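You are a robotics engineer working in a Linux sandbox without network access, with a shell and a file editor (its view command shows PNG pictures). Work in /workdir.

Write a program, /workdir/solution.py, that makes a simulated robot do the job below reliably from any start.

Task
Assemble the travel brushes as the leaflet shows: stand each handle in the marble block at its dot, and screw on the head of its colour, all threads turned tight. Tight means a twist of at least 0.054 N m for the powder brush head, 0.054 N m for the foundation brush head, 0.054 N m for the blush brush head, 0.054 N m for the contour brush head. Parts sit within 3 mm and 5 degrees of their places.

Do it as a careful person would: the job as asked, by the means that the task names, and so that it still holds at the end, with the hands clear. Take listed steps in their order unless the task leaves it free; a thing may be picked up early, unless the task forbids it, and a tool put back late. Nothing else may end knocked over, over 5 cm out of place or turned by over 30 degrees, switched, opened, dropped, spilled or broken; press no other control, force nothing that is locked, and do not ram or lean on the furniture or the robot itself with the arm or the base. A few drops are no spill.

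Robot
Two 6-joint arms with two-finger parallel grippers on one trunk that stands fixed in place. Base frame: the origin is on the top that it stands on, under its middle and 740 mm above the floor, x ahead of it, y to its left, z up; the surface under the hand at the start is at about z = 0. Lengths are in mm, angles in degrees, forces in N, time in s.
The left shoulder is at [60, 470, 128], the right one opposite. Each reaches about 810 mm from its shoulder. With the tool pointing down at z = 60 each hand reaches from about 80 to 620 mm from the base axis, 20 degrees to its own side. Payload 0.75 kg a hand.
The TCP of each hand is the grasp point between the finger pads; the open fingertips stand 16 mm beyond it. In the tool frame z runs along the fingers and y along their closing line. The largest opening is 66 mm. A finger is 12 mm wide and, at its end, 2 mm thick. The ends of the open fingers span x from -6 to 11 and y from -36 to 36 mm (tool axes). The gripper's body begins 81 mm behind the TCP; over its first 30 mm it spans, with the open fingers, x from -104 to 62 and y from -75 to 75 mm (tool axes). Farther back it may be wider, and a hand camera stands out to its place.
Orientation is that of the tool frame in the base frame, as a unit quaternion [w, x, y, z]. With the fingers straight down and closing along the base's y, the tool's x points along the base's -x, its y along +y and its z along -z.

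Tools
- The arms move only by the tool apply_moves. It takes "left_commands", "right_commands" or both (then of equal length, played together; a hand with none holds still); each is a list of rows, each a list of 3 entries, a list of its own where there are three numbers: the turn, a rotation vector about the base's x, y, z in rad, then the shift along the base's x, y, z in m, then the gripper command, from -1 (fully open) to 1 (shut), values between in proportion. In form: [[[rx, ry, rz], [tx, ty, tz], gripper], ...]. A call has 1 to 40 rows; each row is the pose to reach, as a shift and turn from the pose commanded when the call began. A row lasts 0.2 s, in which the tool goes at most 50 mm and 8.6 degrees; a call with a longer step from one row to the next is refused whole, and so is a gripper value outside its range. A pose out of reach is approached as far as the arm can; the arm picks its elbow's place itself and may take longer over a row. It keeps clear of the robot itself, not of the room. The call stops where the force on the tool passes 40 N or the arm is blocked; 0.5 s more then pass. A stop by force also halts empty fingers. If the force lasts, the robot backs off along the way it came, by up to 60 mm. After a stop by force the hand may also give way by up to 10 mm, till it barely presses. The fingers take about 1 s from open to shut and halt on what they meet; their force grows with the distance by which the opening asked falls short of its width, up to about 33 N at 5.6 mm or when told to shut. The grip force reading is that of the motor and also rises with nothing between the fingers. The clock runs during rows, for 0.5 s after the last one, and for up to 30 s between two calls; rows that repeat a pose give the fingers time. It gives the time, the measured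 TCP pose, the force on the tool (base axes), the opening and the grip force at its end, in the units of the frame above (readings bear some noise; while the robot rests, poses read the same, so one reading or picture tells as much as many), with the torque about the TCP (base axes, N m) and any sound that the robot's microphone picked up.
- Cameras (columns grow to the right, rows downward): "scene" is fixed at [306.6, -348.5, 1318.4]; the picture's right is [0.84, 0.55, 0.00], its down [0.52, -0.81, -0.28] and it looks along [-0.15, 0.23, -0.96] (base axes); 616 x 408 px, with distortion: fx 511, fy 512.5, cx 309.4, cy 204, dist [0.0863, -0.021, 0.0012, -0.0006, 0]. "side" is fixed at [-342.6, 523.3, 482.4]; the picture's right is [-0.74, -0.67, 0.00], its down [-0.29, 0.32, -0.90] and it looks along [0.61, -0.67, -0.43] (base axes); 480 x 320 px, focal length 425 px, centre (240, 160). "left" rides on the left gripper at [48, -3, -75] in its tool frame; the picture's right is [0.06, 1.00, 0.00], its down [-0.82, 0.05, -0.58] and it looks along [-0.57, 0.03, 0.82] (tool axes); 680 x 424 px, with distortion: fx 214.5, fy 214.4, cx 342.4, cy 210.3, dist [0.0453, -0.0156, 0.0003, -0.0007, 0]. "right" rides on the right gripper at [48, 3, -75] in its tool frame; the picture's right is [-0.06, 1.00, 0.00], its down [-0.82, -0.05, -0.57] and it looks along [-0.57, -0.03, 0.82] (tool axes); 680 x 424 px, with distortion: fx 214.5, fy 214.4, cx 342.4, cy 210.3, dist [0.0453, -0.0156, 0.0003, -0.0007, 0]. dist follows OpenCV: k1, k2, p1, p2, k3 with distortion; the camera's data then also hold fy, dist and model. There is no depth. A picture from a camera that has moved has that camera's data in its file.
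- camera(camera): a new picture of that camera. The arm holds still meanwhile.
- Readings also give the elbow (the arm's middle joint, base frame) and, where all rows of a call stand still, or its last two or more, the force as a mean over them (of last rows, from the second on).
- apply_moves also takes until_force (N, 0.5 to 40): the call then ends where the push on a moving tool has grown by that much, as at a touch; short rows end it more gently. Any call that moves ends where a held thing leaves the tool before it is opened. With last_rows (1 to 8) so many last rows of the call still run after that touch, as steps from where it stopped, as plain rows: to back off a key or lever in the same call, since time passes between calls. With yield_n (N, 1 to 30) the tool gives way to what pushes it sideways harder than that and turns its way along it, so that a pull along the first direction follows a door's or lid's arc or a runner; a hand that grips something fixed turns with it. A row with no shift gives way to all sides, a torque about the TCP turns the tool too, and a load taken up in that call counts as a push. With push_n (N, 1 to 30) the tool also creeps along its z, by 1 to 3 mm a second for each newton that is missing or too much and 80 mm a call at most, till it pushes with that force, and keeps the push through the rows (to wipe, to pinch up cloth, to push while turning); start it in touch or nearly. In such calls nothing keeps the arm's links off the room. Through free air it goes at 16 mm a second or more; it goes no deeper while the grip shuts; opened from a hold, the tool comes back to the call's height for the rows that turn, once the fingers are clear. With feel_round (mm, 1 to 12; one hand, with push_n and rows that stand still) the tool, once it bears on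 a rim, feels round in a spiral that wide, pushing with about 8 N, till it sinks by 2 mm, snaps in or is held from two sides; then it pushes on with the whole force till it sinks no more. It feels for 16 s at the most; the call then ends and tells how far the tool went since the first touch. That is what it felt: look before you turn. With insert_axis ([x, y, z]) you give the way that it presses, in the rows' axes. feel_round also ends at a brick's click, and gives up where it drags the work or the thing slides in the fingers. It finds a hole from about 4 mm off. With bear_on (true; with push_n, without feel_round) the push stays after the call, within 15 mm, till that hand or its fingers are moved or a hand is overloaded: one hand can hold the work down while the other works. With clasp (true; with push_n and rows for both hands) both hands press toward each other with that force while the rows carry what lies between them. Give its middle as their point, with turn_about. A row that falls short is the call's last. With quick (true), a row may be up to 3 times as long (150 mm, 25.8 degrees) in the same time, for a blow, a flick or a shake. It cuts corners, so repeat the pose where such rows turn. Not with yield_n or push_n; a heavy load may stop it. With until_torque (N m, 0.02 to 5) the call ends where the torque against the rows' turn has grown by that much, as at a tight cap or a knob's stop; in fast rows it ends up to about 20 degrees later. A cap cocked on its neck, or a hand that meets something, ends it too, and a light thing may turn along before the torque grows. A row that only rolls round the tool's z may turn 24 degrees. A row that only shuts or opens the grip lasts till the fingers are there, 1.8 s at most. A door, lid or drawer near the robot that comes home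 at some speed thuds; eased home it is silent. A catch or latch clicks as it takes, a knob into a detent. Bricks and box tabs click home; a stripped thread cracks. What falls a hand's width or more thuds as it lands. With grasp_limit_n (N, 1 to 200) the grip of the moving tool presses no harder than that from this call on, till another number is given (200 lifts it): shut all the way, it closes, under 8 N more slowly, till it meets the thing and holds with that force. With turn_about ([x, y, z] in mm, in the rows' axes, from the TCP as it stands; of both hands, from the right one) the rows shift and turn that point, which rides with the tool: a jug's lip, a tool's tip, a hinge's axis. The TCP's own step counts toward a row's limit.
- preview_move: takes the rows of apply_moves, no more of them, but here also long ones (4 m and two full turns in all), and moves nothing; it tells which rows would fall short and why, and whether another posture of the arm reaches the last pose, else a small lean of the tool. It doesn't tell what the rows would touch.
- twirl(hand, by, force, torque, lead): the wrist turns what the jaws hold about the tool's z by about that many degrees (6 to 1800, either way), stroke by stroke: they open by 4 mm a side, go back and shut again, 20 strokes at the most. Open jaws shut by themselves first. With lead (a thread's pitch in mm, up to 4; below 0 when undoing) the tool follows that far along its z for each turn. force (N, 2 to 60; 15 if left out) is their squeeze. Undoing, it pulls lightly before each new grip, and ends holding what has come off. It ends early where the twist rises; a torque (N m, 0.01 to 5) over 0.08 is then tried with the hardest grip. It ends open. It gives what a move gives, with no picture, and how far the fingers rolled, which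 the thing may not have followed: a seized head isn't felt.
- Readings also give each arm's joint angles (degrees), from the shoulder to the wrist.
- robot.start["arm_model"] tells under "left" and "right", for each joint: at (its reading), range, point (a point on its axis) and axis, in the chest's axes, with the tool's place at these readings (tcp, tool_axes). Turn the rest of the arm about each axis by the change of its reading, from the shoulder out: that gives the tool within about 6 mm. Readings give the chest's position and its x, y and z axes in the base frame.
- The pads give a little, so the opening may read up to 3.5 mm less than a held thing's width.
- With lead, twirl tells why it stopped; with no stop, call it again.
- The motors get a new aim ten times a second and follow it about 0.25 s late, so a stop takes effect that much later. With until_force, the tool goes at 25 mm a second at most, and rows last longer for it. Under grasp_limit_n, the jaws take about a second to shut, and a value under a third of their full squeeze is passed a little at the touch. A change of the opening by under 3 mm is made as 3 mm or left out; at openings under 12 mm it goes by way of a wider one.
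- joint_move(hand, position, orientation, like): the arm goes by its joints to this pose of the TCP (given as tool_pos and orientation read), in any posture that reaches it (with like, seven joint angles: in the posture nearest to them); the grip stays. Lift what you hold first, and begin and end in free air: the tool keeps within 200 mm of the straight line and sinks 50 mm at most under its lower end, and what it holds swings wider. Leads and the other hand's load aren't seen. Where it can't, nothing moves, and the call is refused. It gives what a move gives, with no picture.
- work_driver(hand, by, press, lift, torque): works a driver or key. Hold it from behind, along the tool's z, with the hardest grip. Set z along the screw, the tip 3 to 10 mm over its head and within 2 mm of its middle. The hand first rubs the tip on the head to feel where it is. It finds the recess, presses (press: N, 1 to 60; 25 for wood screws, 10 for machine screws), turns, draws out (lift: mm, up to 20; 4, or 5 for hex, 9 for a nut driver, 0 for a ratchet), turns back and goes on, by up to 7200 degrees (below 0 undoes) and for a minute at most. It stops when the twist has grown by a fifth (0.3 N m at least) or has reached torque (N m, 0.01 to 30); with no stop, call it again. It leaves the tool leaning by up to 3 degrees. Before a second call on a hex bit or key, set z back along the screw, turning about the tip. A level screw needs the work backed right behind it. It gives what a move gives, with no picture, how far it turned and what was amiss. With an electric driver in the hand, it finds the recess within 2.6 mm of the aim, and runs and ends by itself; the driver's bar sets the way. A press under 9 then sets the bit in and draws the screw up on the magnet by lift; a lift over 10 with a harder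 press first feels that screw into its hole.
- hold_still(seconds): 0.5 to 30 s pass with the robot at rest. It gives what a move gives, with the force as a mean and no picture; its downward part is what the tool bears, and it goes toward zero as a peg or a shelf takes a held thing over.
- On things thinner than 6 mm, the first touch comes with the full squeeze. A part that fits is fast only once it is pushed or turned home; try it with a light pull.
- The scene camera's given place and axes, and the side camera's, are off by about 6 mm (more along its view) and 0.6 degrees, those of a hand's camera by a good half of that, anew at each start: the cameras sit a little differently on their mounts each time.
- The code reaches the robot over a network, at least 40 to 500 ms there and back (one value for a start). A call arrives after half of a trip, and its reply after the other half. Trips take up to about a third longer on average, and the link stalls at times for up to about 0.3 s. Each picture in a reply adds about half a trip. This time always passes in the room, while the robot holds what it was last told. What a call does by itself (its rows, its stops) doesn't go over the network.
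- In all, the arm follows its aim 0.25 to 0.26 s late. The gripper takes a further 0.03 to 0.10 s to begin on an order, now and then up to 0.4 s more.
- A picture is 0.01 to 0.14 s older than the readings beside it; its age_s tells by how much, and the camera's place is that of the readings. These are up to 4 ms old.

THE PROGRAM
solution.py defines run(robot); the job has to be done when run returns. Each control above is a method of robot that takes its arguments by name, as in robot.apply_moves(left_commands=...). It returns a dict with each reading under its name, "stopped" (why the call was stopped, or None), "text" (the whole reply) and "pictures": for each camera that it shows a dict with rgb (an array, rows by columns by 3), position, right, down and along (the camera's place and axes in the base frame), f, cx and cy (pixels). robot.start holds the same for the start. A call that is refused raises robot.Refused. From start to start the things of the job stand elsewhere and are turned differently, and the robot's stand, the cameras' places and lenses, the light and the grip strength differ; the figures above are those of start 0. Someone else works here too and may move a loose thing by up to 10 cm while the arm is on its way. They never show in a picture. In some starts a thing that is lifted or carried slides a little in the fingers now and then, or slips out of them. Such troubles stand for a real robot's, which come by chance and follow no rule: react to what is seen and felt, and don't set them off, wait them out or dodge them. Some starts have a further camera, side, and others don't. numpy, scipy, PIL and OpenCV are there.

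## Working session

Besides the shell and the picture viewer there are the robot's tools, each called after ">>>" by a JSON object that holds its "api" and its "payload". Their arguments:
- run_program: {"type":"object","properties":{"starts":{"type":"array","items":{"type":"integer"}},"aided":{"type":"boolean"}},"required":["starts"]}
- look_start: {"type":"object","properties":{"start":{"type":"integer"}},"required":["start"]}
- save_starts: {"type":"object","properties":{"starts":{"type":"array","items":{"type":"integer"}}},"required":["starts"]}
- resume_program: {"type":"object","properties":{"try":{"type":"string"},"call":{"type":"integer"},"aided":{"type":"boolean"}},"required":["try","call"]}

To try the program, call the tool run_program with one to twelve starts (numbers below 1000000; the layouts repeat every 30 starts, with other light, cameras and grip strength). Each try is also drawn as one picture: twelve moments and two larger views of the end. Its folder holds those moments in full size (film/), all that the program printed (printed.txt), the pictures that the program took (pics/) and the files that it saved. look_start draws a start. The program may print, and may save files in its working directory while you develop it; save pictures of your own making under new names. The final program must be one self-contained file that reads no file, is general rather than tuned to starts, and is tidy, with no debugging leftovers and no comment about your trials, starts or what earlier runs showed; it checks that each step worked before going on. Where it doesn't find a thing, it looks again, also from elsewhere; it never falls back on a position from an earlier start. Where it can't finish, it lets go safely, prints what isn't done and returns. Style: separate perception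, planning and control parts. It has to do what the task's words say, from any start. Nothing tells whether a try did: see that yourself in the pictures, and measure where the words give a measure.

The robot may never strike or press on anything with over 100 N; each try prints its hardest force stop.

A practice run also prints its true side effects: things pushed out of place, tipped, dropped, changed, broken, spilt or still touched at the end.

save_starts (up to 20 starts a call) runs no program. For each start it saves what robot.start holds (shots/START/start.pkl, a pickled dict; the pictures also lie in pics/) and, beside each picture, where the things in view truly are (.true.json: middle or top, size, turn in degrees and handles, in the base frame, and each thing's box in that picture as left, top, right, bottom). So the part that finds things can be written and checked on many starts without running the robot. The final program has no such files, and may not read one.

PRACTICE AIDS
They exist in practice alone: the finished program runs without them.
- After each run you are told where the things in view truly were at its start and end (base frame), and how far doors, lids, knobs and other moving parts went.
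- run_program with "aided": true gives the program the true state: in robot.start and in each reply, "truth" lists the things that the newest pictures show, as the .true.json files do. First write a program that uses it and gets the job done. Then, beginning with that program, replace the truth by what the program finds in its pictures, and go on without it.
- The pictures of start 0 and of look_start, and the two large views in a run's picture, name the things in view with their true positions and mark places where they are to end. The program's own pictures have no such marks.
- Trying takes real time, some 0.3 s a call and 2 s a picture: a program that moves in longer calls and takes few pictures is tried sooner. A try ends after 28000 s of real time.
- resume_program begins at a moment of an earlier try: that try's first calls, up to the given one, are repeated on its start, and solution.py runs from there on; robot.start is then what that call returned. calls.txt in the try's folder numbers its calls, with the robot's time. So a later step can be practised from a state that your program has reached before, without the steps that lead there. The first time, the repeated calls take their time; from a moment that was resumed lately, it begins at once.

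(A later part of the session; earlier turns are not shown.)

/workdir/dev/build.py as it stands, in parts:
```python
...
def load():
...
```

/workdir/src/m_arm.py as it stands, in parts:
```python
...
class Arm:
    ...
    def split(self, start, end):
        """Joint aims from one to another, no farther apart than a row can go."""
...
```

View /workdir/runs/047_start144/film.png

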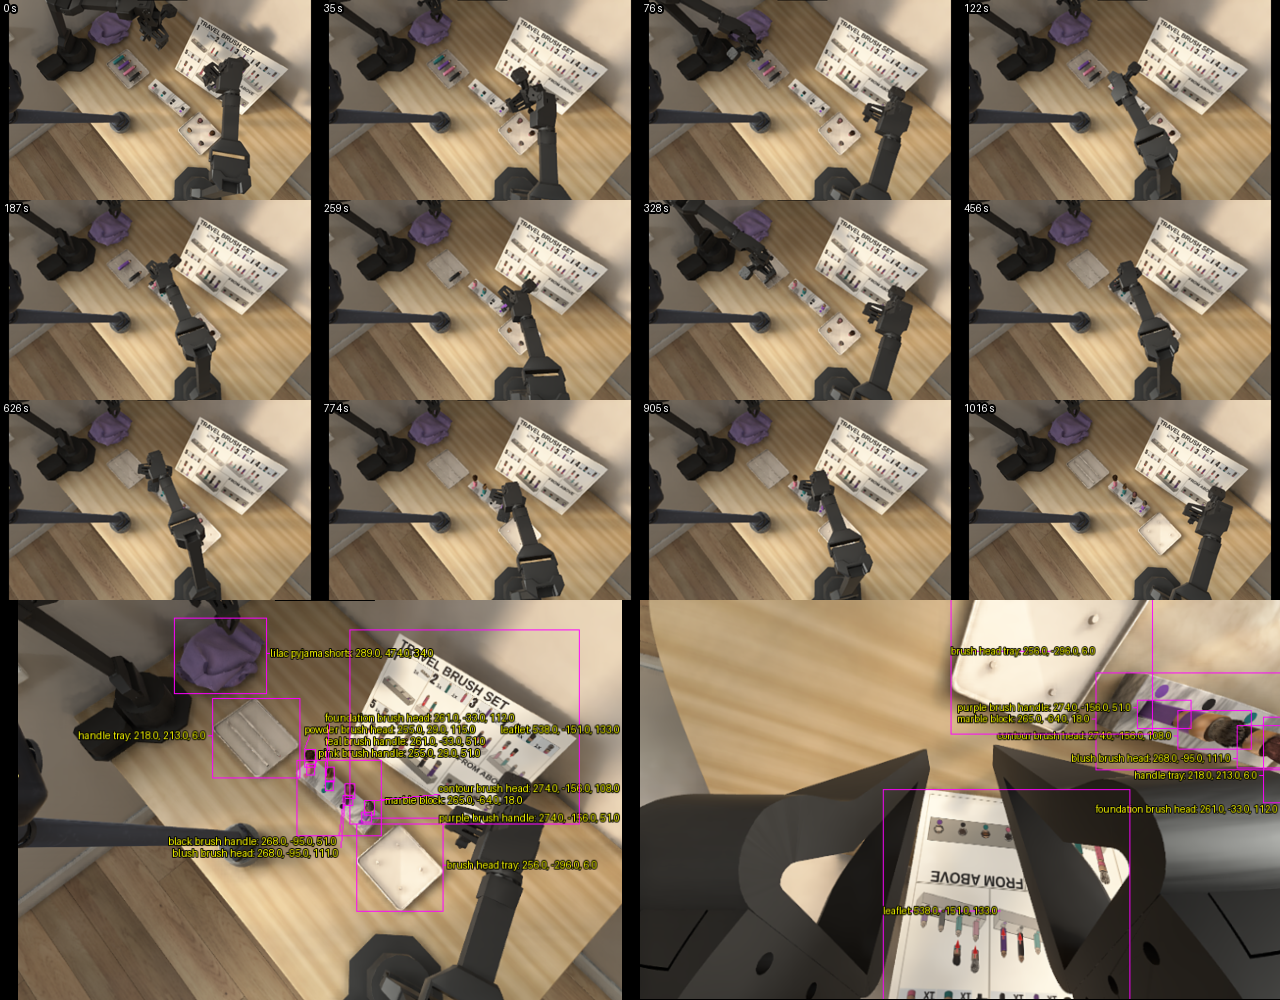

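View /workdir/runs/047_start148/film.png

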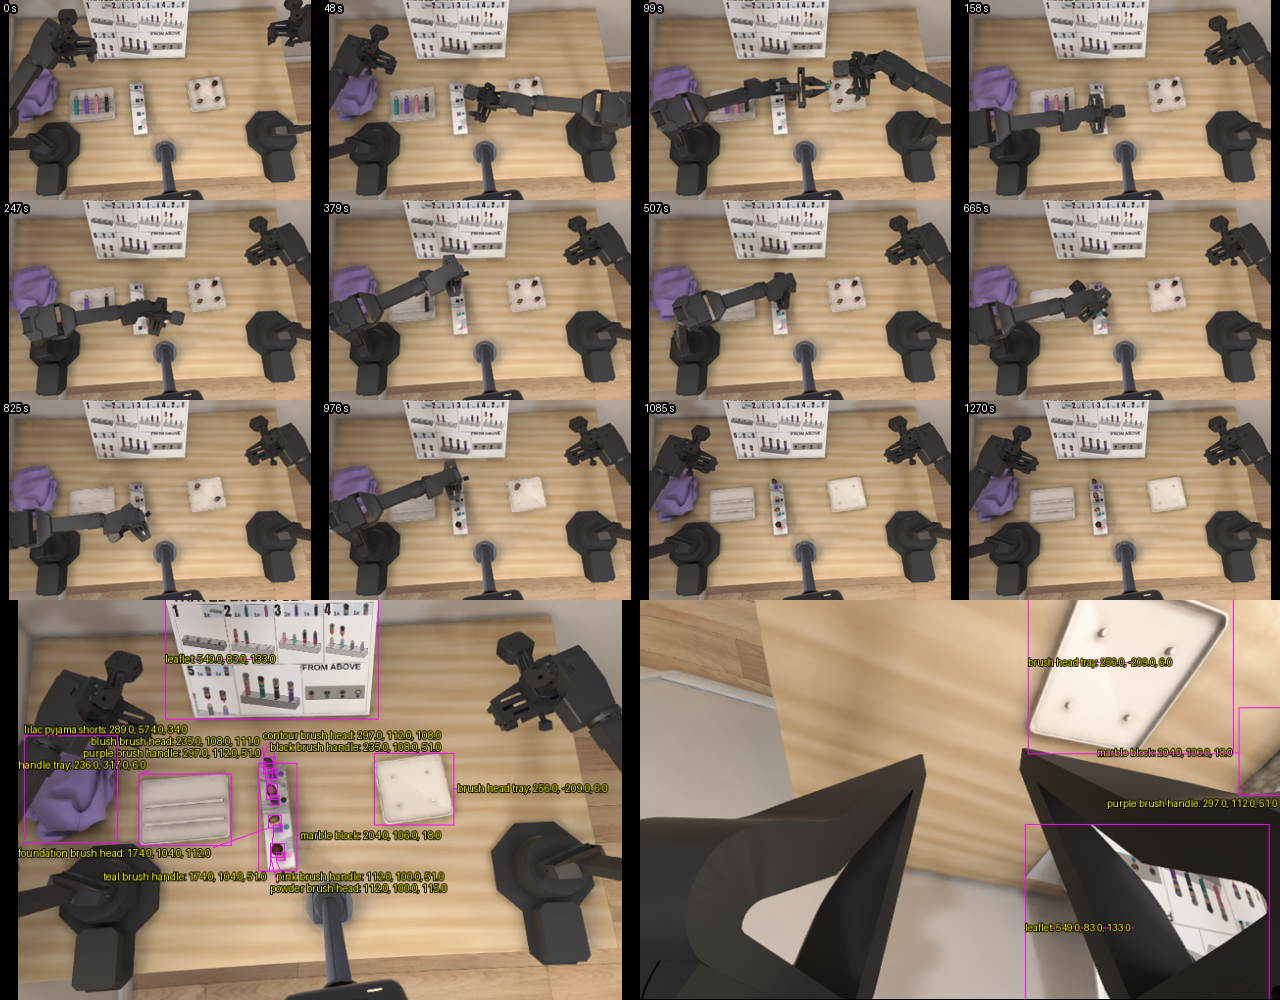

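```bash
cd /workdir && grep -n "is not where it was" -B32 -A10 solution.py | head -150; ls runs/047_start144 runs/047_start148; ls runs/047_start144/pics | wc -l
```

```text
1805-            else:
1806-                self.nudge(goal, point, sideways < 4.0 and abs(miss[2]) < along)
1807-
1808-    def roll_to(self, angle, step=rad(22), **options):
1809-        """Turn the last joint alone."""
1810-        count = int(abs(angle - self.aim[5]) / step) + 1
1811-        self.play([np.r_[self.aim[:5], a] for a in np.linspace(self.aim[5], angle, count + 1)[1:]], **options)
1812-
1813-    def plan_opening(self, opening):
1814-        """The fingers go to this opening during the next move."""
1815-        self.grip = float(np.clip(1 - 2 * opening / FULL_OPENING, -1, 1))
1816-
1817-    def set_opening(self, opening, **options):
1818-        """Move the fingers while the arm comes to rest where it is."""
1819-        self.plan_opening(opening)
1820-        self.play([self.joints + self.friction(self.joints)[0]] * 3, **options)
1821-
1822-
1823-# ======================================================================================
1824-# Control: looking
1825-# ======================================================================================
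1826-
1827-
1828-def see_part(arm, part, slack, view=None):
1829-    """Bring a part's pose up to date. It may have shifted by `slack` against this hand's reckoning."""
1830-    view = view or arm.look()
1831-    hidden = hidden_by(view, arm.table.parts, part)
1832-    sighting = follow_part(view, part, part.doubt + spread(slack, slack / 8), hidden)
1833-    if sighting.edges < 0.5 and slack < 3.0 and not part.in_place:
1834-        wider = follow_part(view, part, part.doubt + spread(3.0, 0.4), hidden)
1835-        sighting = wider if wider.edges > sighting.edges + 0.12 else sighting
1836-    if sighting.edges < 0.3:
1837:        raise Trouble(f"{part} is not where it was")
1838-    part.pose, part.doubt = sighting.pose, sighting.covariance
1839-    return sighting
1840-
1841-
1842-def recognise(arm, part):
1843-    """As see_part, for the first look of a hand that has come to take a part from the table."""
1844-    view = arm.look()
1845-    sighting = see_part(arm, part, 6.5, view)
1846-    paint = paint_seen(view, part, part.pose)
1847-    unclear = paint is None and sighting.colours < 0.2
1848-    if sighting.edges < (0.7 if unclear else 0.45) or paint not in (part.colour, None):
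1849:        raise Trouble(f"{part} is not where it was")
1850-    if not part.standing and copper_lead(view, part, part.pose) < 0:
1851-        raise Trouble(f"{part} lies the other way round")
1852-
1853-
1854-def see_held(arm, view):
1855-    """Bring the hold on a part up to date. It counts as unchanged unless a slide fits clearly better."""
1856-    part = arm.held
1857-    if not arm.grips(part):
1858-        raise Trouble(f"{part} has left the fingers")
1859-    part.pose = view.tool @ arm.hold
1860-    to_part = adjoint(inverse(arm.hold))
1861-    still, slid = (follow_part(view, part, part.doubt + to_part @ slack @ to_part.T)
1862-                   for slack in (spread(0.05, 0.05), spread([2.0, 0.05, 3.0], [0.1, 2.5, 0.1])))
1863-    sighting = slid if slid.edges > still.edges + 0.12 else still
1864-    if sighting.edges < 0.6:
1865-        swung = search_held(view, part, arm.hold)
1866-        pads = apply(view.tool, SIDE_GRIP_POINT)
1867-        slide = np.linalg.norm(apply(swung.pose @ inverse(part.pose), pads) - pads)
1868-        sighting = swung if swung.edges > sighting.edges + 0.12 + 0.015 * slide else sighting
1869-    arm.hold, part.doubt = inverse(view.tool) @ sighting.pose, sighting.covariance
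1870-    part.pose = arm.tool @ arm.hold
1871-
1872-
1873-def see_block(arm, view, slack):
1874-    """Bring the block's pose up to date."""
1875-    table = arm.table
1876-    fit = follow_block(view, table.block, slack, table.parts)
1877-    if fit is None:
1878:        raise Trouble("the block is not where it was")
1879-    shift = max(np.linalg.norm(apply(fit.pose, socket) - apply(table.block, socket)) for socket in SOCKETS.values())
1880-    table.set_block(fit.pose)
1881-    if shift > 12 + 2 * slack:
1882-        raise Trouble("the block has been moved")
1883-
1884-
1885-class Scout:
1886-    """Looks around for the things of the job."""
1887-
1888-    # The hand's yaw and pitch in degrees, and its camera's distance.
runs/047_start144:
calls.txt
film
film.png
pics
printed.txt
solution.py

runs/047_start148:
calls.txt
film
film.png
pics
printed.txt
solution.py
260
```

```bash
cd /workdir && cat runs/047_start148/printed.txt | head; echo; head -5 runs/047_start148/calls.txt | cut -c1-200; echo ...; awk 'NR>=600' runs/047_start148/calls.txt | cut -c1-110 | awk 'NR%3==0' | head -50; echo; sed -n '/^class Job/,$p' solution.py | head -260
```

```text
Trouble: the pink head is not where it was.
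All four brushes are assembled.

1 0.8 s joint_move
2 2.9 s apply_moves
3 3.0 s camera
4 3.9 s joint_move
5 6.5 s apply_moves
...
602 1069.2 s camera
605 1075.0 s apply_moves
608 1076.9 s camera
611 1080.7 s apply_moves
614 1085.3 s apply_moves
617 1090.3 s camera
620 1095.2 s apply_moves
623 1106.3 s apply_moves
626 1108.3 s camera
629 1111.1 s apply_moves
632 1113.5 s apply_moves
635 1117.2 s apply_moves
638 1124.0 s apply_moves
641 1126.0 s camera
644 1130.9 s apply_moves
647 1136.2 s apply_moves
650 1138.6 s camera
653 1145.6 s apply_moves
656 1147.9 s camera
659 1154.4 s apply_moves
662 1159.0 s camera
665 1162.3 s apply_moves
668 1173.1 s apply_moves
671 1179.8 s apply_moves
674 1193.5 s apply_moves
677 1204.3 s apply_moves
680 1210.5 s apply_moves
683 1216.9 s apply_moves
686 1220.9 s apply_moves
689 1224.8 s apply_moves
692 1228.8 s apply_moves
695 1233.4 s apply_moves
698 1236.2 s apply_moves
701 1240.4 s apply_moves
704 1244.5 s apply_moves
707 1249.0 s apply_moves
710 1257.9 s apply_moves
713 1266.3 s apply_moves

class Job:
    """Fits the parts in the leaflet's order, checks each, and tries again after trouble."""

    def __init__(self, robot):
        self.robot = robot
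        self.table = Table()
        left, right = self.arms = Arm(robot, "left", self.table), Arm(robot, "right", self.table)
        left.other, right.other = right, left
        self.scout = Scout(robot, self.arms, self.table)

    def succeeds(self, step, *arguments):
        """Run a step, and tell whether it worked."""
        try:
            step(*arguments)
        except (Trouble, self.robot.Refused, ValueError, cv2.error) as trouble:
            print(f"Trouble: {trouble}.")
            return False
        return True

    def holder(self, part):
        return next((arm for arm in self.arms if arm.held is part), None)

    def pick_up(self, part, placers):
        """A standing part is best taken by a placer, a lying one by the arm that then hands it to a placer."""
        near = sorted(self.arms, key=lambda arm: np.linalg.norm(part.middle - arm.kinematics.shoulder))
        for arm in sorted(near, key=lambda arm: (arm if part.standing else arm.other) not in placers):
            plan = plan_top_grip(arm, part, part.pose) if part.standing else plan_side_grip(arm, part)
            if plan is not None:
                return (take_standing if part.standing else take_lying)(arm, part, plan)
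        raise Trouble(f"no arm can take {part} where it is")

    def free_hands(self, keep=None):
        for arm in self.arms:
            if arm.held not in (None, keep):
                put_down(arm, *self.scout.find_spot(arm))

    def fetch(self, part, placers):
        """Get the part into the hand of a placer, gripped from above."""
        if self.holder(part) is None:
            self.pick_up(part, placers)
        if not is_from_above(self.holder(part).hold):
            hand_over(self.holder(part), self.holder(part).other)
        arm = self.holder(part)
        if arm not in placers:
            put_down(arm, *self.scout.find_spot(arm, arm.other))
            self.pick_up(part, placers)
        return self.holder(part)

    def locate(self, part):
        """Find a part. One that is nowhere else may have fallen into its place."""
        if not self.succeeds(self.scout.find, part):
            part.in_place, part.pose = True, self.table.place_of(part)
            if part not in self.scout.rises([part]):
                part.in_place, part.pose = False, None
                raise Trouble(f"{part} is not in its place either")

    def fit(self, part):
        self.free_hands(part)
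        if part.in_place:
            self.check_place(part, self.scout.rises([part]))
        elif part.pose is None:
            self.locate(part)
        placers = choose_placers(self.arms, part)
        arm = placers[-1] if part.in_place else self.fetch(part, placers)
        if isinstance(part, Handle):
            (press_home if part.in_place else stand_handle)(arm, part)
        else:
            (reach_head if part.in_place else set_head)(arm, part)
            screw_tight(arm, part)
        self.confirm(part, self.scout.rises([part], arm))

    def check_place(self, part, rises):
        """A part that was not seen in its place is looked for elsewhere."""
        if part not in rises:
            part.forget()
            part.in_place = False
            if not self.succeeds(self.scout.find, part):
                print(f"Not confirmed: {part} in its place.")
                part.in_place, part.pose = True, self.table.place_of(part)

    def confirm(self, part, rises):
        """A part is done unless it is found elsewhere, or seen to stand too high."""
        part.done = False
        self.check_place(part, rises)
        if not part.in_place:
            raise Trouble(f"{part} is not in its place")
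        if rises.get(part, 0.0) > HEIGHT_TOLERANCE:
            raise Trouble(f"{part} stands too high")
        part.done = True

    def withdraw(self, arm):
        """Take a hand away from whatever it was at."""
        if arm.parked:
            return
        if arm.held is not None and not arm.held.in_place:
            arm.set_opening(0.0)
            if arm.grips(arm.held):
                return arm.move(shifted(arm.tool, Z * np.clip(160 - arm.tool[2, 3], 0, 45)), step=12)
            arm.held.forget()
        arm.held = None
        if arm.opening < WORKING_OPENING:
            arm.set_opening(WORKING_OPENING)
        if arm.tool[2, 3] < 160 or np.linalg.norm(arm.tool[:3, 3] - arm.other.tool[:3, 3]) < 120:
            arm.move(backed(arm.tool, 50), step=12)

    def recover(self, keep_hold):
        """Clear the hands, and have everything that is loose looked for anew."""
        for arm in sorted(self.arms, key=lambda arm: arm.held is not None):
            self.succeeds(self.withdraw, arm)
            self.succeeds(arm.park)
        if not keep_hold:
            self.succeeds(self.free_hands)
        for part in self.table.parts:
            if not part.in_place and self.holder(part) is None:
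                part.forget()
        self.succeeds(self.scout.find_block)

    def persist(self, part):
        for attempt in range(1, ATTEMPTS + 1):
            if part.done or self.succeeds(self.fit, part):
                return
            self.recover(keep_hold=attempt % 2 == 1 and attempt < ATTEMPTS)

    def inspect(self):
        """Look the finished brushes over, and fit anew a head that is no longer in its place."""
        heads = [head for head in self.table.heads.values() if head.done]
        rises = self.scout.rises(heads)
        for head in heads:
            if not self.succeeds(self.confirm, head, rises):
                self.persist(head)

    def assemble(self):
        handles, heads = self.table.handles, self.table.heads
        for handle in handles.values():
            self.persist(handle)
        for colour, head in heads.items():
            if handles[colour].done:
                self.persist(head)
        self.succeeds(self.inspect)

    def run(self):
        if any(self.succeeds(self.scout.get_bearings) for _ in range(3)):
            self.assemble()
        self.succeeds(self.free_hands)
        for arm in self.arms:
            self.succeeds(arm.park)
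        undone = [str(part) for part in self.table.parts if not part.done]
        print("Not done: " + ", ".join(undone) + "." if undone else "All four brushes are assembled.")


def run(robot):
    Job(robot).run()
```

```bash
cd /workdir && ls runs/047_start148/film; ls runs/047_start148/pics | grep png | awk 'NR>55 && NR<110' | tr '\n' ' '; echo; ls runs/047_start144/pics | grep png | awk 'NR>35 && NR<85' | tr '\n' ' '; echo; python3 - <<'E'
import json,glob
for s in (144,148):
    print(s)
    for f in sorted(glob.glob(f'/workdir/runs/047_start{s}/pics/*scene*.json')):
        d=json.load(open(f)); print(f.split('/')[-1], {k:d[k] for k in d if k in('time','age_s')}, end='; ')
    print()
E
```

```text
00_0s.png
01_48s.png
02_99s.png
03_158s.png
04_247s.png
05_379s.png
06_507s.png
07_665s.png
08_825s.png
09_976s.png
10_1085s.png
11_1270s.png
178_left.png 190_left.png 192_left.png 195_left.png 201_left.png 205_left.png 207_right.png 209_right.png 211_right.png 218_right.png 221_scene.png 223_right.png 230_left.png 232_left.png 234_left.png 243_left.png 246_left.png 248_left.png 250_left.png 261_left.png 264_left.png 266_left.png 271_left.png 275_left.png 277_right.png 279_right.png 281_right.png 290_right.png 294_scene.png 296_right.png 302_left.png 304_left.png 306_left.png 311_left.png 313_left.png 315_left.png 317_left.png 331_left.png 334_right.png 336_right.png 338_right.png 340_right.png 346_right.png 348_scene.png 350_right.png 357_left.png 359_left.png 361_left.png 367_left.png 369_left.png 371_left.png 375_left.png 377_left.png 383_left.png 
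108_left.png 110_right.png 112_right.png 115_right.png 121_right.png 125_right.png 127_right.png 129_right.png 144_right.png 148_left.png 150_left.png 157_left.png 161_left.png 163_right.png 165_right.png 167_right.png 173_right.png 176_right.png 178_right.png 181_right.png 192_right.png 195_left.png 199_left.png 201_left.png 203_left.png 208_right.png 210_right.png 214_left.png 216_left.png 220_left.png 223_left.png 226_right.png 228_right.png 230_right.png 239_right.png 243_right.png 245_right.png 247_right.png 258_right.png 260_right.png 262_right.png 264_right.png 266_right.png 271_right.png 274_right.png 276_right.png 282_right.png 284_right.png 288_right.png 
144
000_scene.json {'age_s': 0.073}; 008_scene.json {'age_s': 0.092}; 
148
000_scene.json {'age_s': 0.092}; 008_scene.json {'age_s': 0.074}; 076_scene.json {'age_s': 0.079}; 145_scene.json {'age_s': 0.097}; 221_scene.json {'age_s': 0.055}; 294_scene.json {'age_s': 0.111}; 348_scene.json {'age_s': 0.085}; 439_scene.json {'age_s': 0.079}; 574_scene.json {'age_s': 0.061}; 667_scene.json {'age_s': 0.058}; 
```

```bash
cd /workdir && ls runs/047_start144/pics | grep png | awk 'NR>=66 && NR<100' | tr '\n' ' '; echo; python3 - <<'E'
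from PIL import Image, ImageDraw
import glob,os
def sheet(run, lo, hi, out, cols=4):
    fs=[f for f in sorted(glob.glob(f'/workdir/runs/{run}/pics/*.png')) if lo<=int(os.path.basename(f)[:3])<=hi]
    W,H=400,250
    im=Image.new('RGB',(cols*W,((len(fs)+cols-1)//cols)*H))
    for i,f in enumerate(fs):
        t=Image.open(f).convert('RGB').resize((W,H)); ImageDraw.Draw(t).text((4,4),os.path.basename(f),fill=(255,255,0))
        im.paste(t,((i%cols)*W,(i//cols)*H))
    im.save(out); print(out,len(fs))
sheet('047_start144',192,230,'/tmp/s144.png')
sheet('047_start148',334,392,'/tmp/s148.png')
E
```

```text
223_left.png 226_right.png 228_right.png 230_right.png 239_right.png 243_right.png 245_right.png 247_right.png 258_right.png 260_right.png 262_right.png 264_right.png 266_right.png 271_right.png 274_right.png 276_right.png 282_right.png 284_right.png 288_right.png 291_right.png 297_right.png 364_right.png 366_right.png 368_right.png 370_right.png 372_right.png 375_right.png 377_right.png 382_right.png 386_right.png 388_right.png 392_right.png 394_right.png 399_right.png 
/tmp/s144.png 14
/tmp/s148.png 16
```

View /tmp/s144.png

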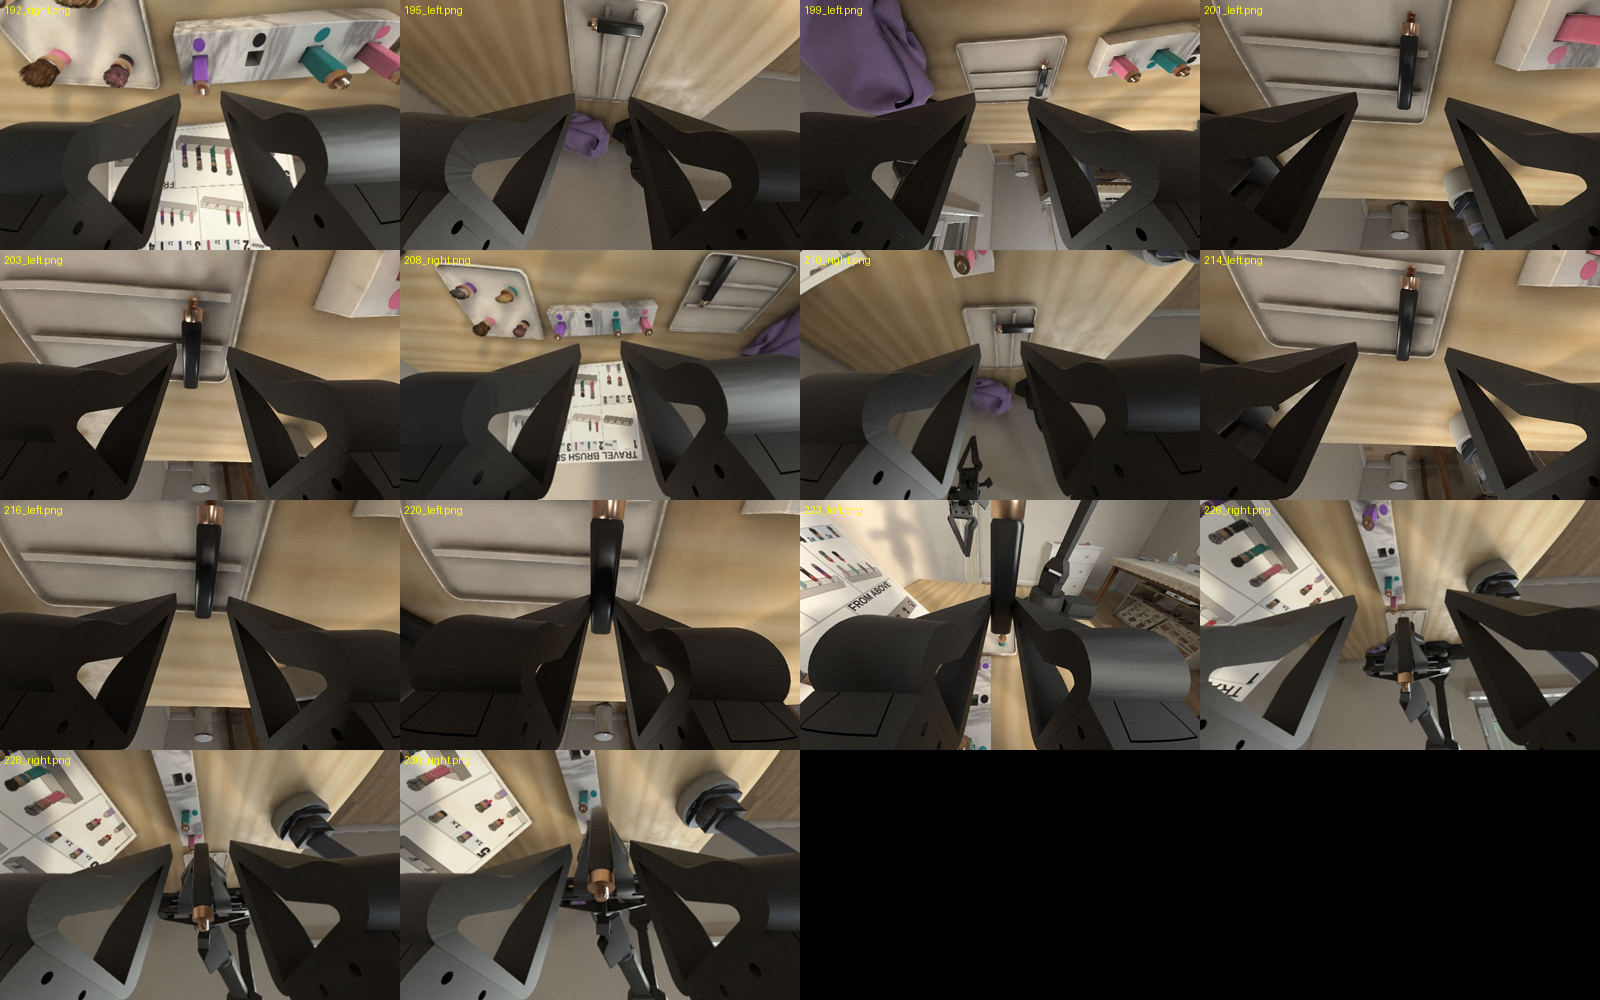

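View /tmp/s148.png

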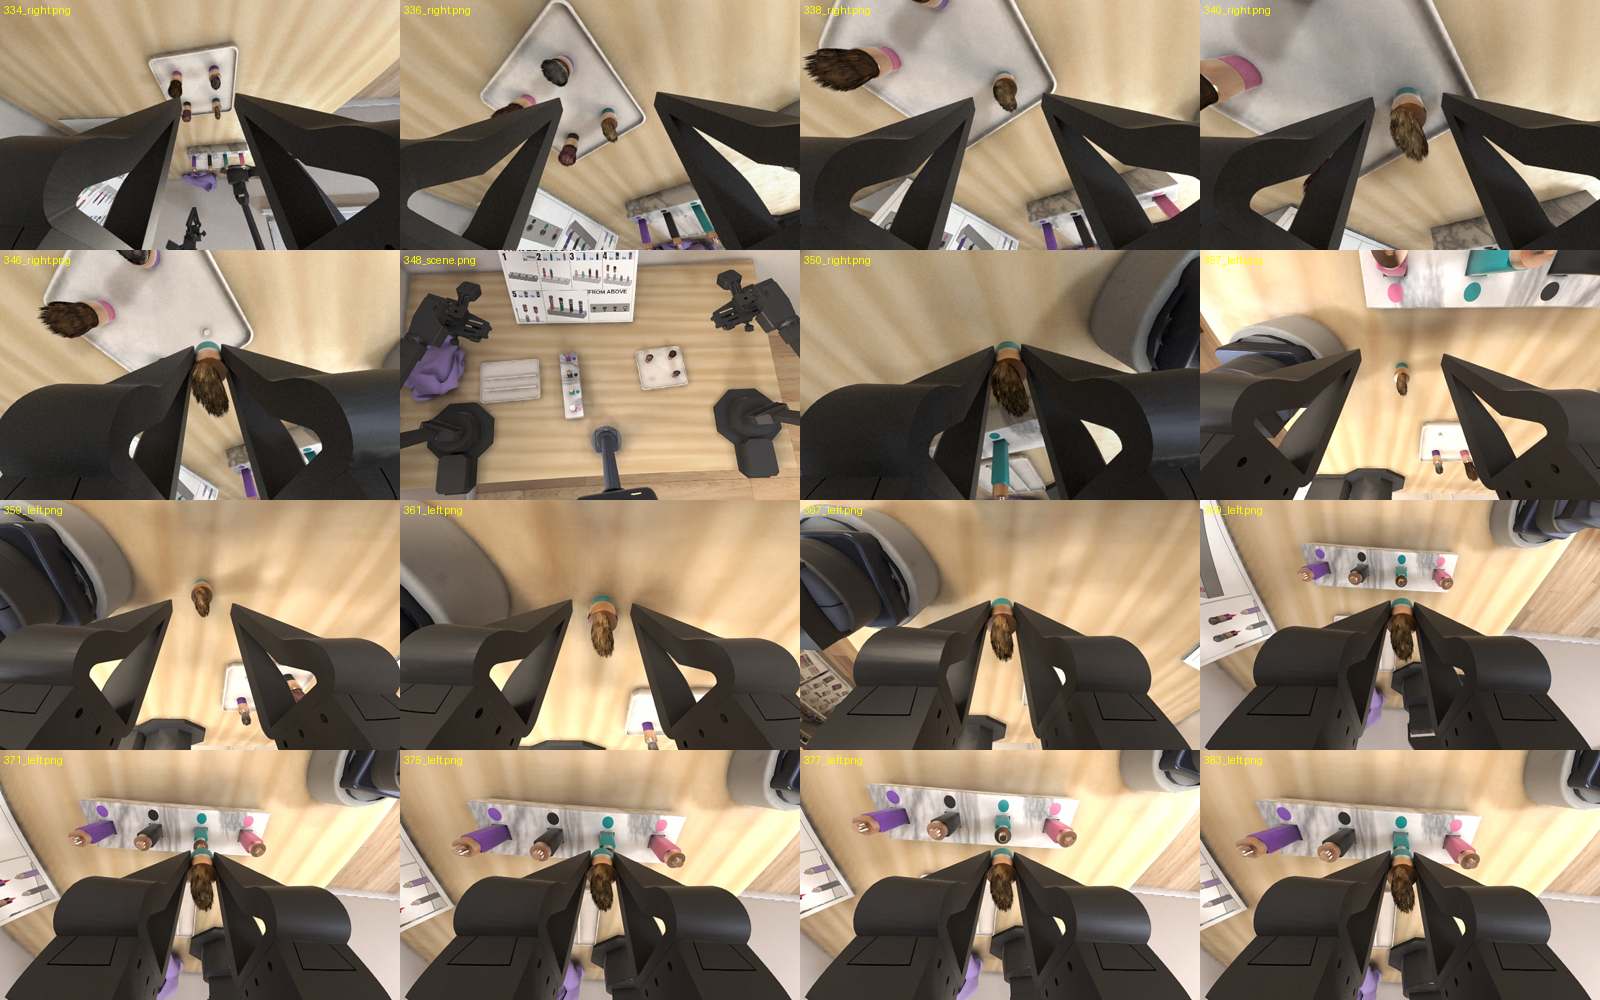

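```bash
cd /workdir && python3 - <<'E'
from PIL import Image, ImageDraw
import glob,os
def sheet(run, lo, hi, out, cols=5):
    fs=[f for f in sorted(glob.glob(f'/workdir/runs/{run}/pics/*.png')) if lo<=int(os.path.basename(f)[:3])<=hi]
    W,H=340,212
    im=Image.new('RGB',(cols*W,((len(fs)+cols-1)//cols)*H))
    for i,f in enumerate(fs):
        t=Image.open(f).convert('RGB').resize((W,H)); ImageDraw.Draw(t).text((4,4),os.path.basename(f),fill=(255,255,0))
        im.paste(t,((i%cols)*W,(i//cols)*H))
    im.save(out); print(out,len(fs))
sheet('047_start148',424,500,'/tmp/s148.png')
E
```

```text
/tmp/s148.png 24
```

View /tmp/s148.png

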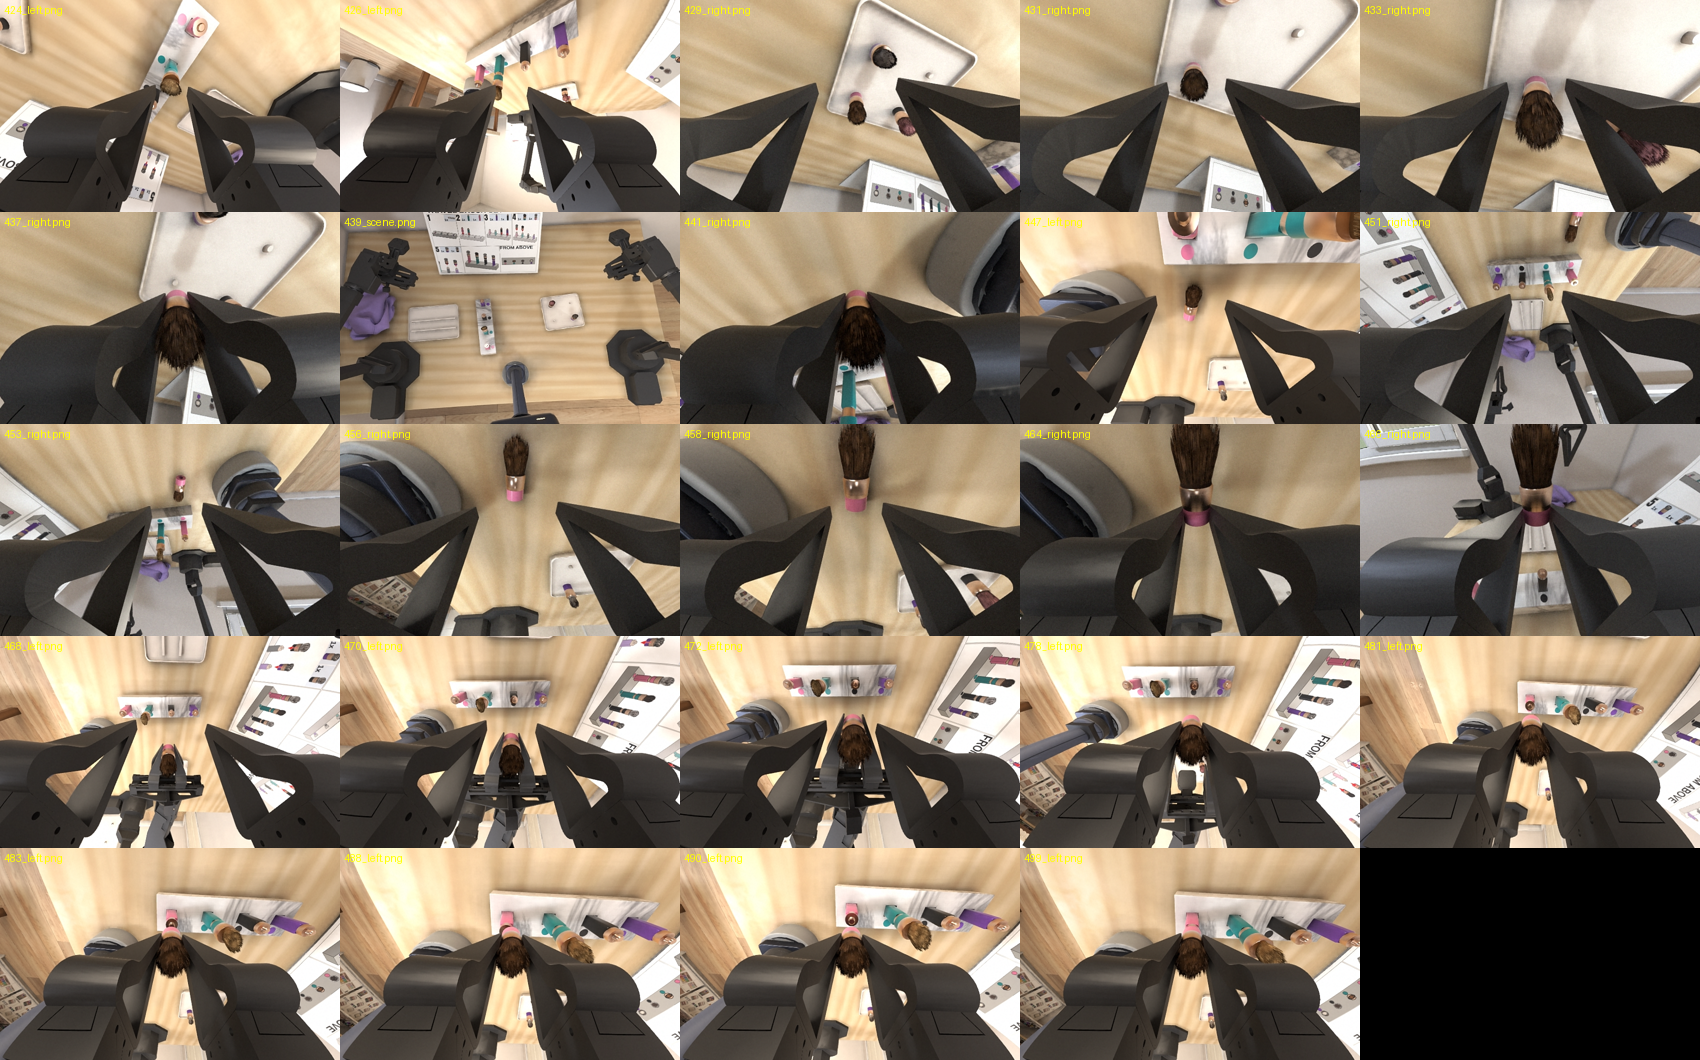

